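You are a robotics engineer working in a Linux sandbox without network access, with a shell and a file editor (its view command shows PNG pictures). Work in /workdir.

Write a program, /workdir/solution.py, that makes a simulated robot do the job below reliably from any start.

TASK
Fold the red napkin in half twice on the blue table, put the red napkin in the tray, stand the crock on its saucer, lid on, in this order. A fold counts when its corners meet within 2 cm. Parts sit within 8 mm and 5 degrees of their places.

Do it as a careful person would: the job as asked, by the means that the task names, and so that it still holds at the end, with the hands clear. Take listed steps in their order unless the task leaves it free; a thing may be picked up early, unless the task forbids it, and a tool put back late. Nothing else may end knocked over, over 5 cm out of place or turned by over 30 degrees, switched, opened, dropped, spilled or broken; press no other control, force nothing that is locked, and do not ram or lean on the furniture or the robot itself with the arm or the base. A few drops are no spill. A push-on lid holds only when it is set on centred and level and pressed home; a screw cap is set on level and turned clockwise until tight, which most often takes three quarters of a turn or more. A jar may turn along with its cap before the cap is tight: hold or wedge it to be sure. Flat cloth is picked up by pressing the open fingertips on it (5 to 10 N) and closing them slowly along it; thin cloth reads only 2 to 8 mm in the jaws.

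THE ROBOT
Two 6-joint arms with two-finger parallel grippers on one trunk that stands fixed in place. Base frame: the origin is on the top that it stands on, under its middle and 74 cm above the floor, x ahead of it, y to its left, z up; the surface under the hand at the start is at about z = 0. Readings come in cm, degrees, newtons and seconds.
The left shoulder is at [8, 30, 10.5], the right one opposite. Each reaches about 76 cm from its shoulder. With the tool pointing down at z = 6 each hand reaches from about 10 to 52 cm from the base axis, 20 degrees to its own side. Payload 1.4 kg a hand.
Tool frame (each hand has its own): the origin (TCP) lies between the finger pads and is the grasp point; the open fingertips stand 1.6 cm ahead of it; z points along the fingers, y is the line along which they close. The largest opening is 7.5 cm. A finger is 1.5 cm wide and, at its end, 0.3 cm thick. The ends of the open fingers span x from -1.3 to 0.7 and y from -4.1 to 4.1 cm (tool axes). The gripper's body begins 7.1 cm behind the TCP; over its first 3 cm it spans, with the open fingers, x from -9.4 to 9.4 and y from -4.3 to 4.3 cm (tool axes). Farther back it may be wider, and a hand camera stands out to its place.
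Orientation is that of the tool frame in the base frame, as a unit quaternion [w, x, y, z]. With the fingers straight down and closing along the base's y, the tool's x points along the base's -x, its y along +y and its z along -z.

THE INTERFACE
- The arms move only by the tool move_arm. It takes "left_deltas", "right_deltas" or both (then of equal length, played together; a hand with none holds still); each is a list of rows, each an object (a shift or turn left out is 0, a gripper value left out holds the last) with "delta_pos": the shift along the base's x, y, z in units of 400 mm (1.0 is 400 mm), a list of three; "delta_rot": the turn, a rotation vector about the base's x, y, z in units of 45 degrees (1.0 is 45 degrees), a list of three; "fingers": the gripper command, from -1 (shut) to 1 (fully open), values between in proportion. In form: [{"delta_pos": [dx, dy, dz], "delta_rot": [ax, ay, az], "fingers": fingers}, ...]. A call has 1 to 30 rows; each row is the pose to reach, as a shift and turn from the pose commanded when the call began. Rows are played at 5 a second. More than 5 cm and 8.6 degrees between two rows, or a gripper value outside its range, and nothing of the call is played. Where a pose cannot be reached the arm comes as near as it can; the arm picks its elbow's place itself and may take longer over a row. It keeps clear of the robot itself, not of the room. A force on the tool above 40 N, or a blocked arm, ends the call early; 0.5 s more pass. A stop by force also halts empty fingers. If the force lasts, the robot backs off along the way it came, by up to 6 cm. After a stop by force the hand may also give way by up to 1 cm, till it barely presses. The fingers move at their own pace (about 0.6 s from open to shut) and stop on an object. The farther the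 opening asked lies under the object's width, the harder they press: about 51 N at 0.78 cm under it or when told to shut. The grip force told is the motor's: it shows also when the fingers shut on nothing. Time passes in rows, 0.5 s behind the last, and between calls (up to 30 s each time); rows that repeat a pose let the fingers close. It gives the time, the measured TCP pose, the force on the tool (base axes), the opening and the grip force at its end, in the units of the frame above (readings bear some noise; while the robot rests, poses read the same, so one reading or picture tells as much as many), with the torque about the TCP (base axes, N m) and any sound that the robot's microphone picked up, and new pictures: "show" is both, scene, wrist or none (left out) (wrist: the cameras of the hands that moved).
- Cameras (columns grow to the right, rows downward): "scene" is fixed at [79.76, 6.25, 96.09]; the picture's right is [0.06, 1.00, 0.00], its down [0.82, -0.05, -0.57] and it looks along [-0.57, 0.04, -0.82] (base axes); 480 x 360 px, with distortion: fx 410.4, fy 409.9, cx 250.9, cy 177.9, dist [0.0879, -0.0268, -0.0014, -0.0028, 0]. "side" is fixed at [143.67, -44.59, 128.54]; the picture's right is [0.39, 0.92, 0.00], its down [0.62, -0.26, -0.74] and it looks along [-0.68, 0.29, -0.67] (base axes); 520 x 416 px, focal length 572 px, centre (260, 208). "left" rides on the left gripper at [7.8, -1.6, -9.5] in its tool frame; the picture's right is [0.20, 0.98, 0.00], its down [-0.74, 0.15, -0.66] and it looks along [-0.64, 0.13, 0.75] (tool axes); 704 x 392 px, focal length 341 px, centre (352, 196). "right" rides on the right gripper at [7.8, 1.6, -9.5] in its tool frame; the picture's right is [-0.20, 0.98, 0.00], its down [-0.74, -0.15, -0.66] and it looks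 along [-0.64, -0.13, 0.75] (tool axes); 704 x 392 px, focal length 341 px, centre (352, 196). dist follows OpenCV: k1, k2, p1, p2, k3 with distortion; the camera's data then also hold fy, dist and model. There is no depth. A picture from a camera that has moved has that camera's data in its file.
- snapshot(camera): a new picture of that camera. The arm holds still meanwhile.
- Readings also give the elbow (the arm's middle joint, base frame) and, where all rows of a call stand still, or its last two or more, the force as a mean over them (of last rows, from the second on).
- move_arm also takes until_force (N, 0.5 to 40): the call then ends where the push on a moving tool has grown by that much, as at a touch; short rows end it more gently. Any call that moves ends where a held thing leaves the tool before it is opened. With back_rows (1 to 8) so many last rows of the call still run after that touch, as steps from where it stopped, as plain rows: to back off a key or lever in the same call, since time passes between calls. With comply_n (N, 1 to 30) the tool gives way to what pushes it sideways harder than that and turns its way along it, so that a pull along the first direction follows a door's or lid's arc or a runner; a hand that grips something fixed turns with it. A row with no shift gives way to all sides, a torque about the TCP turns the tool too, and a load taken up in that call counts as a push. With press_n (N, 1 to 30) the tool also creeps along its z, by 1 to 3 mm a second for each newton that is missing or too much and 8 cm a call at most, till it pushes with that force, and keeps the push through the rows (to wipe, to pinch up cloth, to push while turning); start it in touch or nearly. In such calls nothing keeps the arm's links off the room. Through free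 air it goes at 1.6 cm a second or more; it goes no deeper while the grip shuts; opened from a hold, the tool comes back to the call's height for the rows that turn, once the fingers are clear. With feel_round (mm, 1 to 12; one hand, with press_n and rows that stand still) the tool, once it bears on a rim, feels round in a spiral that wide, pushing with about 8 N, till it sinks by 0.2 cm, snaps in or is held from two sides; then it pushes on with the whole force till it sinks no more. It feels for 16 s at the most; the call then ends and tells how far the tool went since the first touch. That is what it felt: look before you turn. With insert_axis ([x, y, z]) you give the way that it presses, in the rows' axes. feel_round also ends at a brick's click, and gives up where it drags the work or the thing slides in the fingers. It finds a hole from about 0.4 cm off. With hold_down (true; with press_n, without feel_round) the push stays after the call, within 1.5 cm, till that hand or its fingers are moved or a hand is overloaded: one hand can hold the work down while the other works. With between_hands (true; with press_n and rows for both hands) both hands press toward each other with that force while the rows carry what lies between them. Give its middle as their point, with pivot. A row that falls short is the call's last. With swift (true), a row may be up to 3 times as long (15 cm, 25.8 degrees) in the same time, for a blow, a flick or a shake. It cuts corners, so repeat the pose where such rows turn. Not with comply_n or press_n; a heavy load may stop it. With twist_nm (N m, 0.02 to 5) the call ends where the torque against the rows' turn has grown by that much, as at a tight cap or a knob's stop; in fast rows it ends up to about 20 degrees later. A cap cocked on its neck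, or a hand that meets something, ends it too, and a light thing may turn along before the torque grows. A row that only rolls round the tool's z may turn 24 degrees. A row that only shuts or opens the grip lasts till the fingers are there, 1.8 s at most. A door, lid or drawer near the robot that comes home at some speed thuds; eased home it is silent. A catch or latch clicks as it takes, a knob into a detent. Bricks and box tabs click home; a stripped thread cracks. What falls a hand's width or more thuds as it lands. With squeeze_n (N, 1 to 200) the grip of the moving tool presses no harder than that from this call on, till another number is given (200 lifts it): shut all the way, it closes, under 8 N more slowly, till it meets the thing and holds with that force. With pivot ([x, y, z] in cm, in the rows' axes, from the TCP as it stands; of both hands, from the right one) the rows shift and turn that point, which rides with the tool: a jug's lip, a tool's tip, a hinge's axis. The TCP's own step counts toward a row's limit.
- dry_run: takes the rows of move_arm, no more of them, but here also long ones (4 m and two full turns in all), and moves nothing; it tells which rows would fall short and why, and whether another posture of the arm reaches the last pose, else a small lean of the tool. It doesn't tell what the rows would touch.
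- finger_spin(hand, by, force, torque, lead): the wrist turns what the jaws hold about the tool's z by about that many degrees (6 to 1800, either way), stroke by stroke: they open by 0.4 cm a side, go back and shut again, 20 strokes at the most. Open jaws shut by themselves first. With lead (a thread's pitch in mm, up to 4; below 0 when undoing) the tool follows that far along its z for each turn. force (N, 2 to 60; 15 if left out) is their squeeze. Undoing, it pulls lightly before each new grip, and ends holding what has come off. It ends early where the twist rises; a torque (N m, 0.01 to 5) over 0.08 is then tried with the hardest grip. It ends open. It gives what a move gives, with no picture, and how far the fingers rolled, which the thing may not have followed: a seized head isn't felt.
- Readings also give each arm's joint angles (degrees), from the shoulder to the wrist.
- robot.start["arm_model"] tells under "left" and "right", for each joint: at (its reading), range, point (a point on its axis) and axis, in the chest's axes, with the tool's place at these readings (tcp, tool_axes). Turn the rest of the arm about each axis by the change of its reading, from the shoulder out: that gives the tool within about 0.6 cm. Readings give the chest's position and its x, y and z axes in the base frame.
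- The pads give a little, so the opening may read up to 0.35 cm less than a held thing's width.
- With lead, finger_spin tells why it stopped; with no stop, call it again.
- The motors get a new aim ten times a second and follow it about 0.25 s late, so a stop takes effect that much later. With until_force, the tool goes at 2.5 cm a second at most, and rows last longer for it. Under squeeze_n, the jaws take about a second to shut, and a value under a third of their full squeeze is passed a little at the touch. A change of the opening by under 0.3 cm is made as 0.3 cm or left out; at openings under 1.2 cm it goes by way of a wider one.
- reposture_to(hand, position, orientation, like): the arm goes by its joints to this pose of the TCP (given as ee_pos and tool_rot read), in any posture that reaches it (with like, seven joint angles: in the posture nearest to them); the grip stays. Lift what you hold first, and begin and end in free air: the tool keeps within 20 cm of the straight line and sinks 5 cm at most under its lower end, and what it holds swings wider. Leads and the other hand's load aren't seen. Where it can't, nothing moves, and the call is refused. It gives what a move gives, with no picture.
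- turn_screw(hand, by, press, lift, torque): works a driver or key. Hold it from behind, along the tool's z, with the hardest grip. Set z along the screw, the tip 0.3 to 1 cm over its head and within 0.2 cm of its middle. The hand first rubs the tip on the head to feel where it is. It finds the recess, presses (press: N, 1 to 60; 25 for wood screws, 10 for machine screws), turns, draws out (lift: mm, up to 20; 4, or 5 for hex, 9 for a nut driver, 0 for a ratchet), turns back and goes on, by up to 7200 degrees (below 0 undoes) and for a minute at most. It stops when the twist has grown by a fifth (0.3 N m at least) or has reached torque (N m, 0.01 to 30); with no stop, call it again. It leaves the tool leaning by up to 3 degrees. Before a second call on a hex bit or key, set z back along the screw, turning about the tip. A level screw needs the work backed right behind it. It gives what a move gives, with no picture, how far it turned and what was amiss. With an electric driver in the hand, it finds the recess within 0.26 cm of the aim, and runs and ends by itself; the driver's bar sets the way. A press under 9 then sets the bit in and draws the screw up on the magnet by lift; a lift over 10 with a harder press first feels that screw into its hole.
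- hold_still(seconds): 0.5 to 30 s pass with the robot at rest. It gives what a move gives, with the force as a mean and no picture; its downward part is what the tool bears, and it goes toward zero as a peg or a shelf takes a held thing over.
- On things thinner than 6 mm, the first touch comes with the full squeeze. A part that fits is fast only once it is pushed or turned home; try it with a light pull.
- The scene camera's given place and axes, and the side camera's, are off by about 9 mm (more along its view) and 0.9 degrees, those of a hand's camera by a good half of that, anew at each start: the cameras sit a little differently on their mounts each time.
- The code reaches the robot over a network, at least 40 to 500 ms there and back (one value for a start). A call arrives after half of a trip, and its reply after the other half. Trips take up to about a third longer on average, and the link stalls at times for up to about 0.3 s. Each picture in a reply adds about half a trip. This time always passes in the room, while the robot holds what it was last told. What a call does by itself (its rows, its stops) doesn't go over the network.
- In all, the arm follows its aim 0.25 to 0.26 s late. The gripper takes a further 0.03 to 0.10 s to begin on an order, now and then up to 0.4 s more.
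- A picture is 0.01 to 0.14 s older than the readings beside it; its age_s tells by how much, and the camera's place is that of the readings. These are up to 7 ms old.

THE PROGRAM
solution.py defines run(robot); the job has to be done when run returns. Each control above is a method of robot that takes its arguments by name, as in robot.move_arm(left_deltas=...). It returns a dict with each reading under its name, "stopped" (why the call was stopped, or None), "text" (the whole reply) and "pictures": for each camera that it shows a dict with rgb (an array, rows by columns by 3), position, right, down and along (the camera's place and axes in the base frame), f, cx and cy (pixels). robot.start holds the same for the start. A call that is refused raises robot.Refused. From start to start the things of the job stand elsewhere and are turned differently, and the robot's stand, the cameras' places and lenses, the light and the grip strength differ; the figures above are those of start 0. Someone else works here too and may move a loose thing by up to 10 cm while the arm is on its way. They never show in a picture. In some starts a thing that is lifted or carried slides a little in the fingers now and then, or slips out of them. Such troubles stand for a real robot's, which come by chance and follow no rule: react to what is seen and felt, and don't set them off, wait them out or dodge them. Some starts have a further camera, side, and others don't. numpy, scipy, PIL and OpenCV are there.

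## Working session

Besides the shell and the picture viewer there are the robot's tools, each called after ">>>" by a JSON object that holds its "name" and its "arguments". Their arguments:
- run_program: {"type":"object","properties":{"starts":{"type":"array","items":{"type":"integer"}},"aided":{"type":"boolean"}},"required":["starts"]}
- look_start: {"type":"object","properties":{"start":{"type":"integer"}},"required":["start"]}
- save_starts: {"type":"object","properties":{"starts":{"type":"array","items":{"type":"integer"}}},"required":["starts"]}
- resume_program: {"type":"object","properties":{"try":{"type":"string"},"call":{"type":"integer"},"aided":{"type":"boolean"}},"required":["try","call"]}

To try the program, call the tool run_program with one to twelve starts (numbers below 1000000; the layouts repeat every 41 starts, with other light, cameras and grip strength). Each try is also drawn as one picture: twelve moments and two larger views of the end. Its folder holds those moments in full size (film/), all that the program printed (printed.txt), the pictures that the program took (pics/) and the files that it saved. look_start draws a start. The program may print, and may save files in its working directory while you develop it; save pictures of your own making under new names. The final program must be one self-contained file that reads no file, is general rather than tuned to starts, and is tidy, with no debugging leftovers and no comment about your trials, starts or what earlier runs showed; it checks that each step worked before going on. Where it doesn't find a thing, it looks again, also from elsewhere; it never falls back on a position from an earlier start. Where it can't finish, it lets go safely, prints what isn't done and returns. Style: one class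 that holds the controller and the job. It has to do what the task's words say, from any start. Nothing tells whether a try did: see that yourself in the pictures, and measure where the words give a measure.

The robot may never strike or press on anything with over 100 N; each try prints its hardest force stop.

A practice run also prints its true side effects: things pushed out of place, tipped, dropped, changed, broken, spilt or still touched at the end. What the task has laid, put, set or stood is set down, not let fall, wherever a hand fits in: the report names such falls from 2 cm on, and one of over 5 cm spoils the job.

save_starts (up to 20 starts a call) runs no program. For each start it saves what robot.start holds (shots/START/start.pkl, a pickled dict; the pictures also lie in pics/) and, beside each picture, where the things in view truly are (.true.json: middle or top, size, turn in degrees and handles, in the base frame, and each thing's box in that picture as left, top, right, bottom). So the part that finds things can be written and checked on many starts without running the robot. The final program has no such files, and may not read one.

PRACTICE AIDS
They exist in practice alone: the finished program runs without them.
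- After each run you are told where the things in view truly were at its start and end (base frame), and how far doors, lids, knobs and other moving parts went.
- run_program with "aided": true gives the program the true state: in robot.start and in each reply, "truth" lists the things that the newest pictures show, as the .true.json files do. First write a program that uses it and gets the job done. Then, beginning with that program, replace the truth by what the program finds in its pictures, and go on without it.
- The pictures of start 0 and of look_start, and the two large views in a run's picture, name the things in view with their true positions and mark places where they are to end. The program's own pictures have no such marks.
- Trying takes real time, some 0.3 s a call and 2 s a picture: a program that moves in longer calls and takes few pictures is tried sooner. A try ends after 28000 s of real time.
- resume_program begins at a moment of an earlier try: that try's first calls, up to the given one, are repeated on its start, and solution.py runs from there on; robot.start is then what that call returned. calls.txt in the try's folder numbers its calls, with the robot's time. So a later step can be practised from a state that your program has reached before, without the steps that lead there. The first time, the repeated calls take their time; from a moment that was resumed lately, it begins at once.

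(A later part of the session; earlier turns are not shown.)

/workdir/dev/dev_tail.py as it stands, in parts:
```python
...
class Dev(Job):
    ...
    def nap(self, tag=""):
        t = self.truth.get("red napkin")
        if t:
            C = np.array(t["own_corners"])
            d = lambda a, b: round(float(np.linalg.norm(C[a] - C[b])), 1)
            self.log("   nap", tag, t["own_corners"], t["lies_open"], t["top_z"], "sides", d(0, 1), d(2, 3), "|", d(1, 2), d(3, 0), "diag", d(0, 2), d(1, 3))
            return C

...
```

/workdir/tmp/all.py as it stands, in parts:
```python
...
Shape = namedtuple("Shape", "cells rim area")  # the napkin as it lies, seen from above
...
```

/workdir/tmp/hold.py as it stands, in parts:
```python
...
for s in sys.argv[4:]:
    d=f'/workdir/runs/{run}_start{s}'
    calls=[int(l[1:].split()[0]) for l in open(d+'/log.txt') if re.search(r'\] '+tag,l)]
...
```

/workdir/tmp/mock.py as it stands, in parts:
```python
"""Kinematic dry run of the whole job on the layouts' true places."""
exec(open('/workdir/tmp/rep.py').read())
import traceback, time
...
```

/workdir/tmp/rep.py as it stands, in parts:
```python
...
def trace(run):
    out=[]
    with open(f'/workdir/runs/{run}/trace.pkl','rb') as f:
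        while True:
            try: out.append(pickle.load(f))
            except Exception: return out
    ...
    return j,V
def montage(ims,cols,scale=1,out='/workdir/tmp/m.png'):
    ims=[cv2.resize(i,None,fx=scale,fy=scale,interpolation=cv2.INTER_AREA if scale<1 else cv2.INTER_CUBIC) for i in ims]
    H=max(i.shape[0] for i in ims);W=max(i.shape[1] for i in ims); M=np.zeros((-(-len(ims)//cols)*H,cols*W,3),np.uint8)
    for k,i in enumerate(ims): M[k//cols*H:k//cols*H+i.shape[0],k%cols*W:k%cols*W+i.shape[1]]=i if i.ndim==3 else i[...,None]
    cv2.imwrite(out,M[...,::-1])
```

>>> {"name": "run_program", "arguments": {"starts": [0,2,3,5,9,11,13,22,1,6,19,29], "aided": true}}

```text
start 0: the program ran to its end; ended at 619 s after 393 calls; force stops 0; side effects: none; picture: runs/014_start0/film.png
truly, at the start (base frame, cm): red napkin middle [37.9, 9.1, 2.0], its own corners [[44.2, 6.7, 0.1], [40.2, 15.4, 0.1], [29.0, 13.9, 0.2], [40.5, 4.3, 2.8]], 18% lying open; blue table top [19.5, 10.0, 0.0], turned 90.0 degrees; tray tray top [38.0, 45.0, 0.6], turned 90.0 degrees; saucer middle [38.6, -16.1, 0.8], turned 8.0 degrees; soup crock middle [27.6, -35.5, 3.3], turned 54.0 degrees; crock lid middle [14.9, -9.9, 2.0], turned -35.0 degrees; tray middle [38.0, 45.0, 1.1], turned 90.0 degrees
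truly, at the end (base frame, cm): red napkin middle [25.9, 7.9, 0.9], its own corners [[26.4, 13.5, 0.1], [26.5, -9.6, 0.1], [41.0, 15.7, 0.4], [31.4, 19.6, 2.1]], 51% lying open; blue table top [19.5, 10.0, 0.0], turned 90.0 degrees; tray tray top [38.0, 45.0, 0.6], turned 90.0 degrees; saucer middle [38.6, -16.1, 0.8], turned 8.0 degrees; soup crock middle [38.1, -16.4, 3.9], turned 76.0 degrees; crock lid middle [38.0, -16.3, 8.4], turned -79.0 degrees; tray middle [38.0, 45.0, 1.1], turned 90.0 degrees

start 2: the program ran to its end; ended at 630 s after 383 calls; force stops 0; side effects: none; picture: runs/014_start2/film.png
truly, at the start (base frame, cm): red napkin middle [26.7, 14.2, 2.0], its own corners [[33.9, 12.5, 1.0], [28.5, 19.7, 0.1], [17.6, 17.6, 0.1], [30.0, 8.6, 0.7]], 18% lying open; blue table top [14.5, 10.0, 0.0], turned 90.0 degrees; tray tray top [33.0, 45.0, 0.6], turned 90.0 degrees; saucer middle [38.4, -15.5, 0.8], turned 77.0 degrees; soup crock middle [30.6, -33.6, 3.3], turned 150.0 degrees; crock lid middle [13.8, -12.3, 2.0], turned -91.0 degrees; tray middle [33.0, 45.0, 1.1], turned 90.0 degrees
truly, at the end (base frame, cm): red napkin middle [28.2, 11.3, 0.3], its own corners [[23.9, 22.5, 3.1], [43.1, 25.1, 0.6], [41.4, -5.4, 0.1], [19.4, -3.6, 0.6]], 80% lying open; blue table top [14.5, 10.0, 0.0], turned 90.0 degrees; tray tray top [33.0, 45.0, 0.6], turned 90.0 degrees; saucer middle [38.4, -15.5, 0.8], turned 77.0 degrees; soup crock middle [38.0, -15.9, 3.9], turned 149.0 degrees; crock lid middle [37.9, -15.8, 8.4], turned -134.0 degrees; tray middle [33.0, 45.0, 1.1], turned 90.0 degrees

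start 3: the program ran to its end; ended at 647 s after 391 calls; force stops 0; side effects: none; picture: runs/014_start3/film.png
truly, at the start (base frame, cm): red napkin middle [27.0, 7.0, 2.0], its own corners [[31.6, 2.1, 0.3], [31.0, 10.8, 0.1], [20.2, 15.2, 0.1], [25.7, 4.0, 5.0]], 19% lying open; blue table top [14.5, 5.0, 0.0], turned 90.0 degrees; tray tray top [33.0, 40.0, 0.6], turned 90.0 degrees; saucer middle [41.0, -21.2, 0.8], turned -86.0 degrees; soup crock middle [23.4, -40.0, 3.3], turned 66.0 degrees; crock lid middle [20.0, -14.6, 2.0], turned 133.0 degrees; tray middle [33.0, 40.0, 1.1], turned 90.0 degrees
truly, at the end (base frame, cm): red napkin middle [23.7, 5.9, 0.6], its own corners [[26.8, 3.4, 0.1], [21.9, 27.0, 0.1], [38.4, 2.7, 0.1], [17.4, -13.8, 0.1]], 49% lying open; blue table top [14.5, 5.0, 0.0], turned 90.0 degrees; tray tray top [33.0, 40.0, 0.6], turned 90.0 degrees; saucer middle [41.0, -21.2, 0.8], turned -86.0 degrees; soup crock middle [40.6, -20.9, 3.9], turned 71.0 degrees; crock lid middle [40.6, -20.9, 8.4], turned 101.0 degrees; tray middle [33.0, 40.0, 1.1], turned 90.0 degrees

start 5: the program ran to its end; ended at 538 s after 292 calls; force stops 0; side effects: none; picture: runs/014_start5/film.png
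truly, at the start (base frame, cm): red napkin middle [26.1, 16.1, 2.2], its own corners [[32.9, 12.7, 0.1], [28.5, 21.2, 0.1], [17.0, 20.6, 0.1], [26.4, 9.6, 0.5]], 19% lying open; blue table top [19.5, 15.0, 0.0], turned 90.0 degrees; tray tray top [38.0, 50.0, 0.6], turned 90.0 degrees; saucer middle [46.5, -22.5, 0.8], turned 110.0 degrees; soup crock middle [24.8, -24.3, 3.3], turned 168.0 degrees; crock lid middle [15.5, -9.5, 2.0], turned -3.0 degrees; tray middle [38.0, 50.0, 1.1], turned 90.0 degrees
truly, at the end (base frame, cm): red napkin middle [28.1, 11.6, 0.5], its own corners [[44.4, 14.5, 0.1], [26.9, 29.1, 1.1], [36.6, 9.1, 0.1], [26.8, -8.9, 1.6]], 56% lying open; blue table top [19.5, 15.0, 0.0], turned 90.0 degrees; tray tray top [38.0, 50.0, 0.6], turned 90.0 degrees; saucer middle [46.5, -22.5, 0.8], turned 110.0 degrees; soup crock middle [46.5, -22.4, 3.9], turned 127.0 degrees; crock lid middle [46.5, -22.4, 8.4], turned -57.0 degrees; tray middle [38.0, 50.0, 1.1], turned 90.0 degrees

start 9: the program ran to its end; ended at 545 s after 357 calls; force stops 0; side effects: none; picture: runs/014_start9/film.png
truly, at the start (base frame, cm): red napkin middle [28.8, 6.2, 2.5], its own corners [[34.9, 3.1, 0.1], [31.0, 11.3, 0.1], [20.3, 11.7, 0.1], [30.8, 0.3, 2.5]], 17% lying open; blue table top [19.5, 0.0, 0.0], turned 90.0 degrees; tray tray top [38.0, 35.0, 0.6], turned 90.0 degrees; saucer middle [45.0, -30.6, 0.8], turned 159.0 degrees; soup crock middle [22.5, -43.8, 3.3], turned -8.0 degrees; crock lid middle [12.5, -11.4, 2.0], turned 81.0 degrees; tray middle [38.0, 35.0, 1.1], turned 90.0 degrees
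truly, at the end (base frame, cm): red napkin middle [35.1, 0.6, 0.2], its own corners [[47.9, 17.3, 0.1], [50.8, -13.0, 0.1], [26.8, -15.5, 0.2], [24.9, 12.8, 0.1]], 84% lying open; blue table top [19.5, 0.0, 0.0], turned 90.0 degrees; tray tray top [38.0, 35.0, 0.6], turned 90.0 degrees; saucer middle [45.0, -30.6, 0.8], turned 159.0 degrees; soup crock middle [44.6, -30.4, 3.9], turned 9.0 degrees; crock lid middle [44.7, -30.3, 8.4], turned 10.0 degrees; tray middle [38.0, 35.0, 1.1], turned 90.0 degrees

start 11: the program ran to its end; ended at 491 s after 301 calls; force stops 0; side effects: none; picture: runs/014_start11/film.png
truly, at the start (base frame, cm): red napkin middle [35.2, 2.9, 1.9], its own corners [[43.6, 0.9, 0.2], [38.9, 8.4, 0.1], [27.0, 9.9, 0.1], [36.2, -3.7, 0.1]], 19% lying open; blue table top [19.5, 0.0, 0.0], turned 90.0 degrees; tray tray top [38.0, 35.0, 0.6], turned 90.0 degrees; saucer middle [43.8, -29.4, 0.8], turned 123.0 degrees; soup crock middle [23.9, -35.6, 3.3], turned -11.0 degrees; crock lid middle [13.5, -5.7, 2.0], turned 173.0 degrees; tray middle [38.0, 35.0, 1.1], turned 90.0 degrees
truly, at the end (base frame, cm): red napkin middle [25.4, 0.5, 1.3], its own corners [[21.8, 16.0, 1.2], [27.7, -0.5, 0.1], [26.2, -14.5, 1.0], [25.5, 10.7, 2.8]], 23% lying open; blue table top [19.5, 0.0, 0.0], turned 90.0 degrees; tray tray top [38.0, 35.0, 0.6], turned 90.0 degrees; saucer middle [43.8, -29.4, 0.8], turned 123.0 degrees; soup crock middle [43.4, -29.3, 3.9], turned 2.0 degrees; crock lid middle [43.3, -29.3, 8.4], turned 40.0 degrees; tray middle [38.0, 35.0, 1.1], turned 90.0 degrees

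start 13: the program ran to its end; ended at 688 s after 418 calls; force stops 0; side effects: none; picture: runs/014_start13/film.png
truly, at the start (base frame, cm): red napkin middle [33.0, 18.3, 2.1], its own corners [[40.5, 15.8, 0.1], [35.8, 22.6, 0.1], [25.2, 24.5, 0.1], [34.9, 10.7, 0.1]], 19% lying open; blue table top [19.5, 15.0, 0.0], turned 90.0 degrees; tray tray top [38.0, 50.0, 0.6], turned 90.0 degrees; saucer middle [42.8, -11.9, 0.8], turned -134.0 degrees; soup crock middle [22.8, -19.0, 3.3], turned 174.0 degrees; crock lid middle [14.5, 5.0, 2.0], turned 46.0 degrees; tray middle [38.0, 50.0, 1.1], turned 90.0 degrees
truly, at the end (base frame, cm): red napkin middle [34.7, 3.8, 0.9], its own corners [[29.3, 14.0, 1.7], [34.5, 2.1, 0.3], [42.7, 3.9, 0.1], [49.5, 9.9, 1.2]], 38% lying open; blue table top [19.5, 15.0, 0.0], turned 90.0 degrees; tray tray top [38.0, 50.0, 0.6], turned 90.0 degrees; saucer middle [42.8, -11.9, 0.8], turned -134.0 degrees; soup crock middle [42.7, -12.1, 3.9], turned 128.0 degrees; crock lid middle [42.8, -12.0, 8.4], turned -66.0 degrees; tray middle [38.0, 50.0, 1.1], turned 90.0 degrees

start 22: the program ran to its end; ended at 507 s after 306 calls; force stops 0; side effects: none; picture: runs/014_start22/film.png
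truly, at the start (base frame, cm): red napkin middle [23.5, 9.1, 2.2], its own corners [[31.4, 7.3, 0.2], [25.5, 14.6, 0.1], [14.1, 13.6, 0.1], [24.4, 2.9, 0.9]], 18% lying open; blue table top [14.5, 5.0, 0.0], turned 90.0 degrees; tray tray top [33.0, 40.0, 0.6], turned 90.0 degrees; saucer middle [41.3, -17.7, 0.8], turned -14.0 degrees; soup crock middle [36.2, -35.7, 3.3], turned -10.0 degrees; crock lid middle [12.6, -13.8, 2.0], turned -51.0 degrees; tray middle [33.0, 40.0, 1.1], turned 90.0 degrees
truly, at the end (base frame, cm): red napkin middle [24.2, 5.4, 0.8], its own corners [[42.0, 4.7, 0.5], [26.1, 21.5, 1.2], [25.2, 10.1, 0.1], [19.8, -15.4, 1.3]], 60% lying open; blue table top [14.5, 5.0, 0.0], turned 90.0 degrees; tray tray top [33.0, 40.0, 0.6], turned 90.0 degrees; saucer middle [41.1, -18.0, 0.8], turned -16.0 degrees; soup crock middle [41.1, -17.8, 3.9], turned 15.0 degrees; crock lid middle [41.0, -17.9, 8.4], turned -120.0 degrees; tray middle [33.0, 40.0, 1.1], turned 90.0 degrees

start 1: the program ran to its end; ended at 365 s after 223 calls; force stops 0; side effects: none; picture: runs/014_start1/film.png
truly, at the start (base frame, cm): red napkin middle [27.8, -27.8, 1.6], its own corners [[36.4, -27.3, 1.4], [28.4, -21.0, 0.1], [17.4, -26.3, 0.2], [25.6, -43.5, 0.1]], 28% lying open; blue table top [19.5, -30.0, 0.0], turned 90.0 degrees; tray tray top [38.0, 5.0, 0.6], turned 90.0 degrees; saucer middle [40.2, -73.2, 0.8], turned 6.0 degrees; soup crock middle [24.0, -77.4, 3.3], turned 18.0 degrees; crock lid middle [11.2, -50.1, 2.0], turned 45.0 degrees; tray middle [38.0, 5.0, 1.1], turned 90.0 degrees
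truly, at the end (base frame, cm): red napkin middle [32.6, -28.5, 0.3], its own corners [[47.5, -42.7, 1.5], [20.8, -40.5, 2.8], [21.6, -16.1, 2.0], [44.8, -13.3, 0.1]], 82% lying open; blue table top [19.5, -30.0, 0.0], turned 90.0 degrees; tray tray top [38.0, 5.0, 0.6], turned 90.0 degrees; saucer middle [40.3, -73.2, 0.8], turned 6.0 degrees; soup crock middle [39.9, -73.0, 3.9], turned 30.0 degrees; crock lid middle [11.2, -50.1, 2.0], turned 45.0 degrees
EXC

start 6: the program ran to its end; ended at 586 s after 442 calls; force stops 0; side effects: none; picture: runs/014_start6/film.png
truly, at the start (base frame, cm): red napkin middle [21.5, 37.1, 1.9], its own corners [[28.8, 32.8, 0.7], [26.2, 41.5, 0.1], [16.8, 45.3, 0.1], [18.5, 28.9, 0.1]], 20% lying open; blue table top [14.5, 35.0, 0.0], turned 90.0 degrees; tray tray top [33.0, 70.0, 0.6], turned 90.0 degrees; saucer middle [42.6, 2.8, 0.8], turned -134.0 degrees; soup crock middle [18.5, -1.3, 3.3], turned 119.0 degrees; crock lid middle [17.0, 17.7, 2.0], turned 47.0 degrees; tray middle [33.0, 70.0, 1.1], turned 90.0 degrees
truly, at the end (base frame, cm): red napkin middle [29.7, 19.3, 1.5], its own corners [[31.0, 7.5, 1.0], [26.3, 18.4, 1.7], [35.9, 10.3, 0.1], [30.5, 29.1, 1.0]], 30% lying open; blue table top [14.5, 35.0, 0.0], turned 90.0 degrees; tray tray top [33.0, 70.0, 0.6], turned 90.0 degrees; saucer middle [42.6, 2.8, 0.8], turned -134.0 degrees; soup crock middle [42.3, 3.3, 3.9], turned 177.0 degrees; crock lid middle [42.1, 3.3, 8.4], turned 60.0 degrees

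start 19: the program ran to its end; ended at 539 s after 385 calls; force stops 0; side effects: none; picture: runs/014_start19/film.png
truly, at the start (base frame, cm): red napkin middle [16.9, 12.7, 1.6], its own corners [[25.2, 13.6, 0.9], [18.1, 19.8, 0.1], [6.8, 13.2, 0.1], [13.2, -1.8, 0.1]], 25% lying open; blue table top [9.5, 10.0, 0.0], turned 90.0 degrees; tray tray top [28.0, 45.0, 0.6], turned 90.0 degrees; saucer middle [32.0, -7.4, 0.8], turned -77.0 degrees; soup crock middle [20.7, -34.2, 3.3], turned -33.0 degrees; crock lid middle [8.0, -13.1, 2.0], turned 152.0 degrees; tray middle [28.0, 45.0, 1.1], turned 90.0 degrees
truly, at the end (base frame, cm): red napkin middle [30.5, 13.5, 0.1], its own corners [[45.2, -2.4, 0.2], [18.7, -0.6, 1.3], [20.5, 28.8, 1.7], [45.2, 27.3, 2.2]], 89% lying open; blue table top [9.5, 10.0, 0.0], turned 90.0 degrees; tray tray top [28.1, 45.4, 0.6], turned 89.0 degrees; saucer middle [32.0, -7.4, 0.8], turned -77.0 degrees; soup crock middle [31.5, -7.8, 3.9], turned -32.0 degrees; crock lid middle [31.5, -7.7, 8.4], turned 131.0 degrees; tray middle [28.1, 45.4, 1.1], turned 89.0 degrees

start 29: the program ran to its end; ended at 612 s after 337 calls; force stops 0; side effects: none; picture: runs/014_start29/film.png
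truly, at the start (base frame, cm): red napkin middle [22.0, 38.1, 2.4], its own corners [[29.4, 37.5, 0.4], [22.9, 43.3, 0.1], [11.9, 41.9, 0.1], [25.4, 33.3, 0.1]], 18% lying open; blue table top [14.5, 35.0, 0.0], turned 90.0 degrees; tray tray top [33.0, 70.0, 0.6], turned 90.0 degrees; saucer middle [39.2, 17.8, 0.8], turned 2.0 degrees; soup crock middle [9.7, -10.1, 3.3], turned 91.0 degrees; crock lid middle [19.3, 14.8, 2.0], turned -178.0 degrees; tray middle [33.0, 70.0, 1.1], turned 90.0 degrees
truly, at the end (base frame, cm): red napkin middle [33.2, -6.8, 0.2], its own corners [[43.9, 11.6, 0.4], [51.3, -18.5, 0.1], [21.4, -24.7, 0.2], [19.1, 4.8, 0.1]], 91% lying open; blue table top [14.5, 35.0, 0.0], turned 90.0 degrees; tray tray top [33.0, 70.0, 0.6], turned 90.0 degrees; saucer middle [39.2, 17.8, 0.8], turned 2.0 degrees; soup crock middle [9.7, -10.1, 3.3], turned 91.0 degrees; crock lid middle [9.7, -10.1, 7.8], turned 148.0 degrees
```

```bash
cd /workdir; cat > tmp/maps.py <<'EOF'
import sys
exec(open('/workdir/tmp/rep.py').read())
# maps.py RUN SIZE MAXCOLS starts...
run=sys.argv[1]; S=int(sys.argv[2]); M=int(sys.argv[3]); rows=[]
for s in sys.argv[4:]:
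    s,*rng=s.split(':'); T=trace(f'{run}_start{s}'); Z=[t[2] for t in T if t[0]=='zone']; ims=[]
    for t in T:
        if t[0]!='shape' or rng and not int(rng[0])<=t[1]<=int(rng[1]): continue
        sh=Shape(*t[2]); mid=Z[0]['middle'][:2] if Z else sh.cells.mean(0)
        if np.linalg.norm(sh.cells.mean(0)-mid)>22: mid=sh.cells.mean(0)
        im=np.full((S,S,3),40,np.uint8); k=S/52; px=lambda p:np.round(S/2-(np.array(p)[...,:2]-mid)[...,::-1]*k).astype(np.int32)
        P=px(sh.cells).clip(0,S-1); im[P[:,1],P[:,0]]=(200,90,60); im=cv2.morphologyEx(im,cv2.MORPH_CLOSE,np.ones((2,2),np.uint8))
        if t[3]:
            for i,c in enumerate(t[3]['own_corners']): cv2.circle(im,tuple(px(c).tolist()),3,[(255,255,0),(0,255,0),(0,255,255),(255,255,255)][i],-1 if c[2]<0.35 else 1)
        cv2.putText(im,f"{s}:{t[1]}"+(f" {t[3]['lies_open']}" if t[3] else ''),(2,11),0,.38,(255,255,255)); im[0]=90; im[:,0]=90; ims.append(im)
    for i in range(0,len(ims),M): rows.append(ims[i:i+M])
n=max(len(r) for r in rows)
cv2.imwrite('/workdir/tmp/m.png',np.vstack([np.hstack(r+[np.zeros((S,S,3),np.uint8)]*(n-len(r))) for r in rows])[...,::-1])
EOF
rm -f tmp/m.png; python3 tmp/maps.py 014 120 15 0 2 3 5 9 11 13 22 1 6 19 29; grep -h real runs/014*/log.txt | tr '\n' ' '; grep -v "nap \|moved" runs/014_start0/log.txt | cut -c1-190 | head -70
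```

```text
[393 619s] real 2548 [223 365s] real 1339 [301 491s] real 2247 [418 688s] real 3098 [385 539s] real 1902 [383 629s] real 2404 [306 506s] real 2274 [337 612s] real 2644 [391 646s] real 2477 [292 537s] real 1844 [442 586s] real 2194 [357 544s] real 2442 [0 0s] variant 5.5 35 /workdir/runs/014_start0
[21 30s] errors [ 0.26  0.6   0.17 -2.73 -1.08  0.99  0.39  0.24 -0.17  0.41 -0.49  0.1   0.07 -0.07 -0.08] [ 0.04 -0.07 -0.11  1.36  0.93  1.08 -0.35 -0.35 -0.14  0.37 -0.31 -0.12 -0.11  0.
[21 30s] place err saucer [-0.11  0.05] lid [-0.11  0.02] crock [ 0.02 -0.01] tray [-0.38 -0.19] yaw 0.02984089696995966
[21 30s] zone [38.5 10.5  0. ] 0.0 left ()
[21 30s] > spread
[26 38s]  map area 189 box [[44.1, 18.9], [28.2, 13.6], [33.7, -1.0], [46.2, 8.6]] sides [16.8  15.6  15.78 10.52] blunt [2.07 1.36 1.33 1.4 ] ragged 1.93
[26 38s]  > open_out shape189
[34 51s]   pinch left [34.7, 1.9] at [34.76  2.03  0.31] op 4.0 y [-0.0, 1.0, 0.0] z [0.0, 0.0, -1.0] w 0.75 corner 3 at 5.4
[40 63s]   map area 469 box [[30.6, 34.5], [16.8, 21.1], [41.1, -3.3], [51.4, 8.8]] sides [19.31 34.43 15.85 33.11] blunt [2.98 9.75 1.88 1.27] ragged 7.30
[47 80s]   pinch right [42.3, -0.3] at [42.24  0.25  0.3 ] op 4.0 y [-0.4, 0.9, -0.0] z [0.1, 0.0, -1.0] w 0.2 corner 1 at 1.6
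[47 80s]   > lay_out 32.41
[53 93s]   < lay_out 39.26
[53 93s]   let_go {'left': '[25.5, 29.2, 3.5]'}
[59 99s]   map area 282 box [[31.3, 23.6], [18.3, 27.3], [21.3, -8.2], [29.3, -7.0]] sides [13.58 35.68  8.13 30.69] blunt [1.84 7.06 3.3  0.28] ragged 4.86
[65 116s]   pinch left [30.0, 16.9] at [30.01 17.18  0.27] op 4.0 y [1.0, 0.1, 0.0] z [0.0, 0.0, -1.0] w 0.7 corner 3 at 7.8
[65 116s]   > lay_out 25.74
[71 130s]   < lay_out 32.17
[71 130s]   let_go {'left': '[25.7, 25.7, 3.8]'}
[77 137s]   map area 394 box [[26.8, 27.4], [7.1, 23.4], [25.0, -4.2], [42.3, 12.0]] sides [20.04 32.96 23.67 21.84] blunt [ 1.91 11.17  0.71  0.77] ragged 7.92
[83 150s]   pinch left [40.5, 11.6] at [40.52 11.68  0.07] op 4.0 y [1.0, -0.1, 0.0] z [0.0, 0.0, -1.0] w 0.15 corner 0 at 1.4
[83 150s]   > lay_out 21.85
[88 163s]   < lay_out 25.55
[88 163s]   let_go {'left': '[25.8, 21.4, 1.5]'}
[94 169s]   map area 674 box [[52.4, 14.3], [23.1, 25.0], [23.1, -5.9], [40.6, -12.2]] sides [31.18 30.88 18.61 29.09] blunt [0.2  3.55 2.13 1.5 ] ragged 2.88
[100 180s]   pinch left [51.0, 13.1] at [51.29 12.99 -0.14] op 4.0 y [-1.0, -0.1, 0.0] z [0.0, 0.0, -1.0] w 0.15 corner 3 at 1.5
[100 180s]   > lay_out 29.67
[106 194s]   < lay_out 39.52
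[106 194s]   let_go {'left': '[25.7, 29.9, 3.7]'}
[112 201s]   map area 368 box [[24.0, 28.1], [9.7, 17.7], [23.7, -8.5], [39.7, 5.8]] sides [17.75 29.66 21.41 27.23] blunt [ 0.84 11.58  2.57  0.26] ragged 8.35
[112 201s]   let_go {'right': '[25.6, -8.8, 3.5]'}
[124 218s]  map area 398 box [[48.7, 24.1], [23.2, 27.6], [18.5, -9.7], [28.6, -11.9]] sides [25.73 37.51 10.37 41.22] blunt [18.23  0.57  2.42  3.81] ragged 9.22
[124 218s]  > open_out shape398
[131 231s]   pinch left [23.8, 25.1] at [23.93 24.43  0.19] op 4.0 y [-0.3, 1.0, 0.0] z [0.0, 0.0, -1.0] w 0.17 corner 3 at 0.7
[137 243s]   map area 422 box [[46.2, 12.9], [27.6, 33.0], [20.9, 11.5], [37.0, -5.5]] sides [27.4  22.56 23.41 20.52] blunt [1.45 3.27 5.66 2.46] ragged 4.60
[143 260s]   pinch right [35.9, -2.3] at [36.05 -1.36  0.14] op 4.0 y [-0.1, 1.0, 0.0] z [0.0, 0.0, -1.0] w 0.2 corner 1 at 0.4
[143 260s]   > lay_out 33.11
[148 271s]   < lay_out 37.86
[148 271s]   let_go {'left': '[25.7, 28.9, 3.7]'}
[154 278s]   map area 506 box [[44.9, 16.5], [24.0, 29.4], [15.3, 2.8], [28.4, -10.3]] sides [24.58 27.97 18.51 31.45] blunt [3.44 1.48 3.92 4.44] ragged 3.36
[160 290s]   pinch left [41.8, 12.9] at [41.64 12.94  0.01] op 4.0 y [1.0, 0.1, 0.0] z [0.0, 0.0, -1.0] w 0.0 corner 2 at 2.8
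[166 300s]   pinch left [40.8, 12.8] at [40.65 12.87  0.03] op 5.5 y [1.0, 0.1, 0.0] z [0.0, 0.0, -1.0] w 0.0 corner 2 at 4.7
[166 300s]   X open_out the napkin could not be pinched
[166 300s]  X spread the napkin could not be pinched
[166 300s] > put_down
[169 305s]  let_go {'right': '[25.8, -8.0, 2.9]'}
[172 309s] > spread
[177 314s]  map area 576 box [[45.6, 11.9], [27.1, 25.0], [10.6, 7.5], [26.2, -14.2]] sides [22.74 24.02 26.74 32.55] blunt [1.43 0.88 8.97 3.37] ragged 6.48
[177 314s]  > open_out shape576
[184 326s]   pinch left [27.8, 25.2] at [28.21 24.69  0.14] op 4.0 y [-0.2, 1.0, 0.0] z [0.0, 0.0, -1.0] w 0.2 corner 3 at 1.6
[190 339s]   map area 402 box [[34.5, 30.6], [25.8, 29.7], [30.7, 0.3], [56.6, -7.3]] sides [ 8.71 29.87 26.99 43.93] blunt [ 1.49  0.92  1.79 16.2 ] ragged 5.43
[196 355s]   pinch right [39.5, -1.3] at [39.06 -0.85  0.13] op 4.0 y [-0.3, 1.0, 0.0] z [0.0, 0.0, -1.0] w 0.2 corner 1 at 0.4
[196 355s]   > lay_out 32.90
[202 368s]   < lay_out 39.90
[202 368s]   let_go {'left': '[25.6, 29.4, 3.7]'}
[208 374s]   map area 419 box [[38.3, 16.9], [16.4, 23.8], [13.4, -0.5], [29.1, -8.8]] sides [22.91 24.47 17.82 27.35] blunt [0.9  8.11 3.85 3.36] ragged 6.01
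[214 386s]      ! move_arm ['stopped in row 2 (left hand): the held thing left the tool; the commanded pose is now the measured one']
[214 387s]   pinch left [36.5, 15.3] at [36.36 15.35  0.07] op 4.0 y [1.0, 0.2, 0.0] z [0.0, 0.0, -1.0] w 0.0 corner 2 at 3.1
[221 406s]   pinch left [35.5, 15.1] at [35.56 14.86  0.1 ] op 5.5 y [1.0, 0.2, 0.0] z [0.0, 0.0, -1.0] w 0.0 corner 3 at 6.0
[221 406s]   X open_out the napkin could not be pinched
[221 406s]  X spread the napkin could not be pinched
[221 406s] > put_down
[224 411s]  let_go {'right': '[26.7, -7.5, 3.1]'}
[227 416s] > spread
[232 421s]  map area 522 box [[41.2, 16.0], [14.9, 27.1], [14.9, -4.8], [28.5, -12.6]] sides [28.61 31.85 15.75 31.25] blunt [ 0.55 11.21  4.73  2.54] ragged 6.19
[232 421s]  X spread time
[232 421s] > put_down
[234 425s] > stack crock saucer 0.50
[236 427s]  locate saucer right [ 38.3  -15.86   0.  ] err [-0.3   0.24] foot [0.0, 1.6] tilt 0
[238 430s]  locate crock right [ 27.63 -35.51   0.  ] err [ 0.03 -0.01] foot [0.0, 6.5] tilt 0
[238 430s]  > move crock [38.3, -15.9, 0.5]
```

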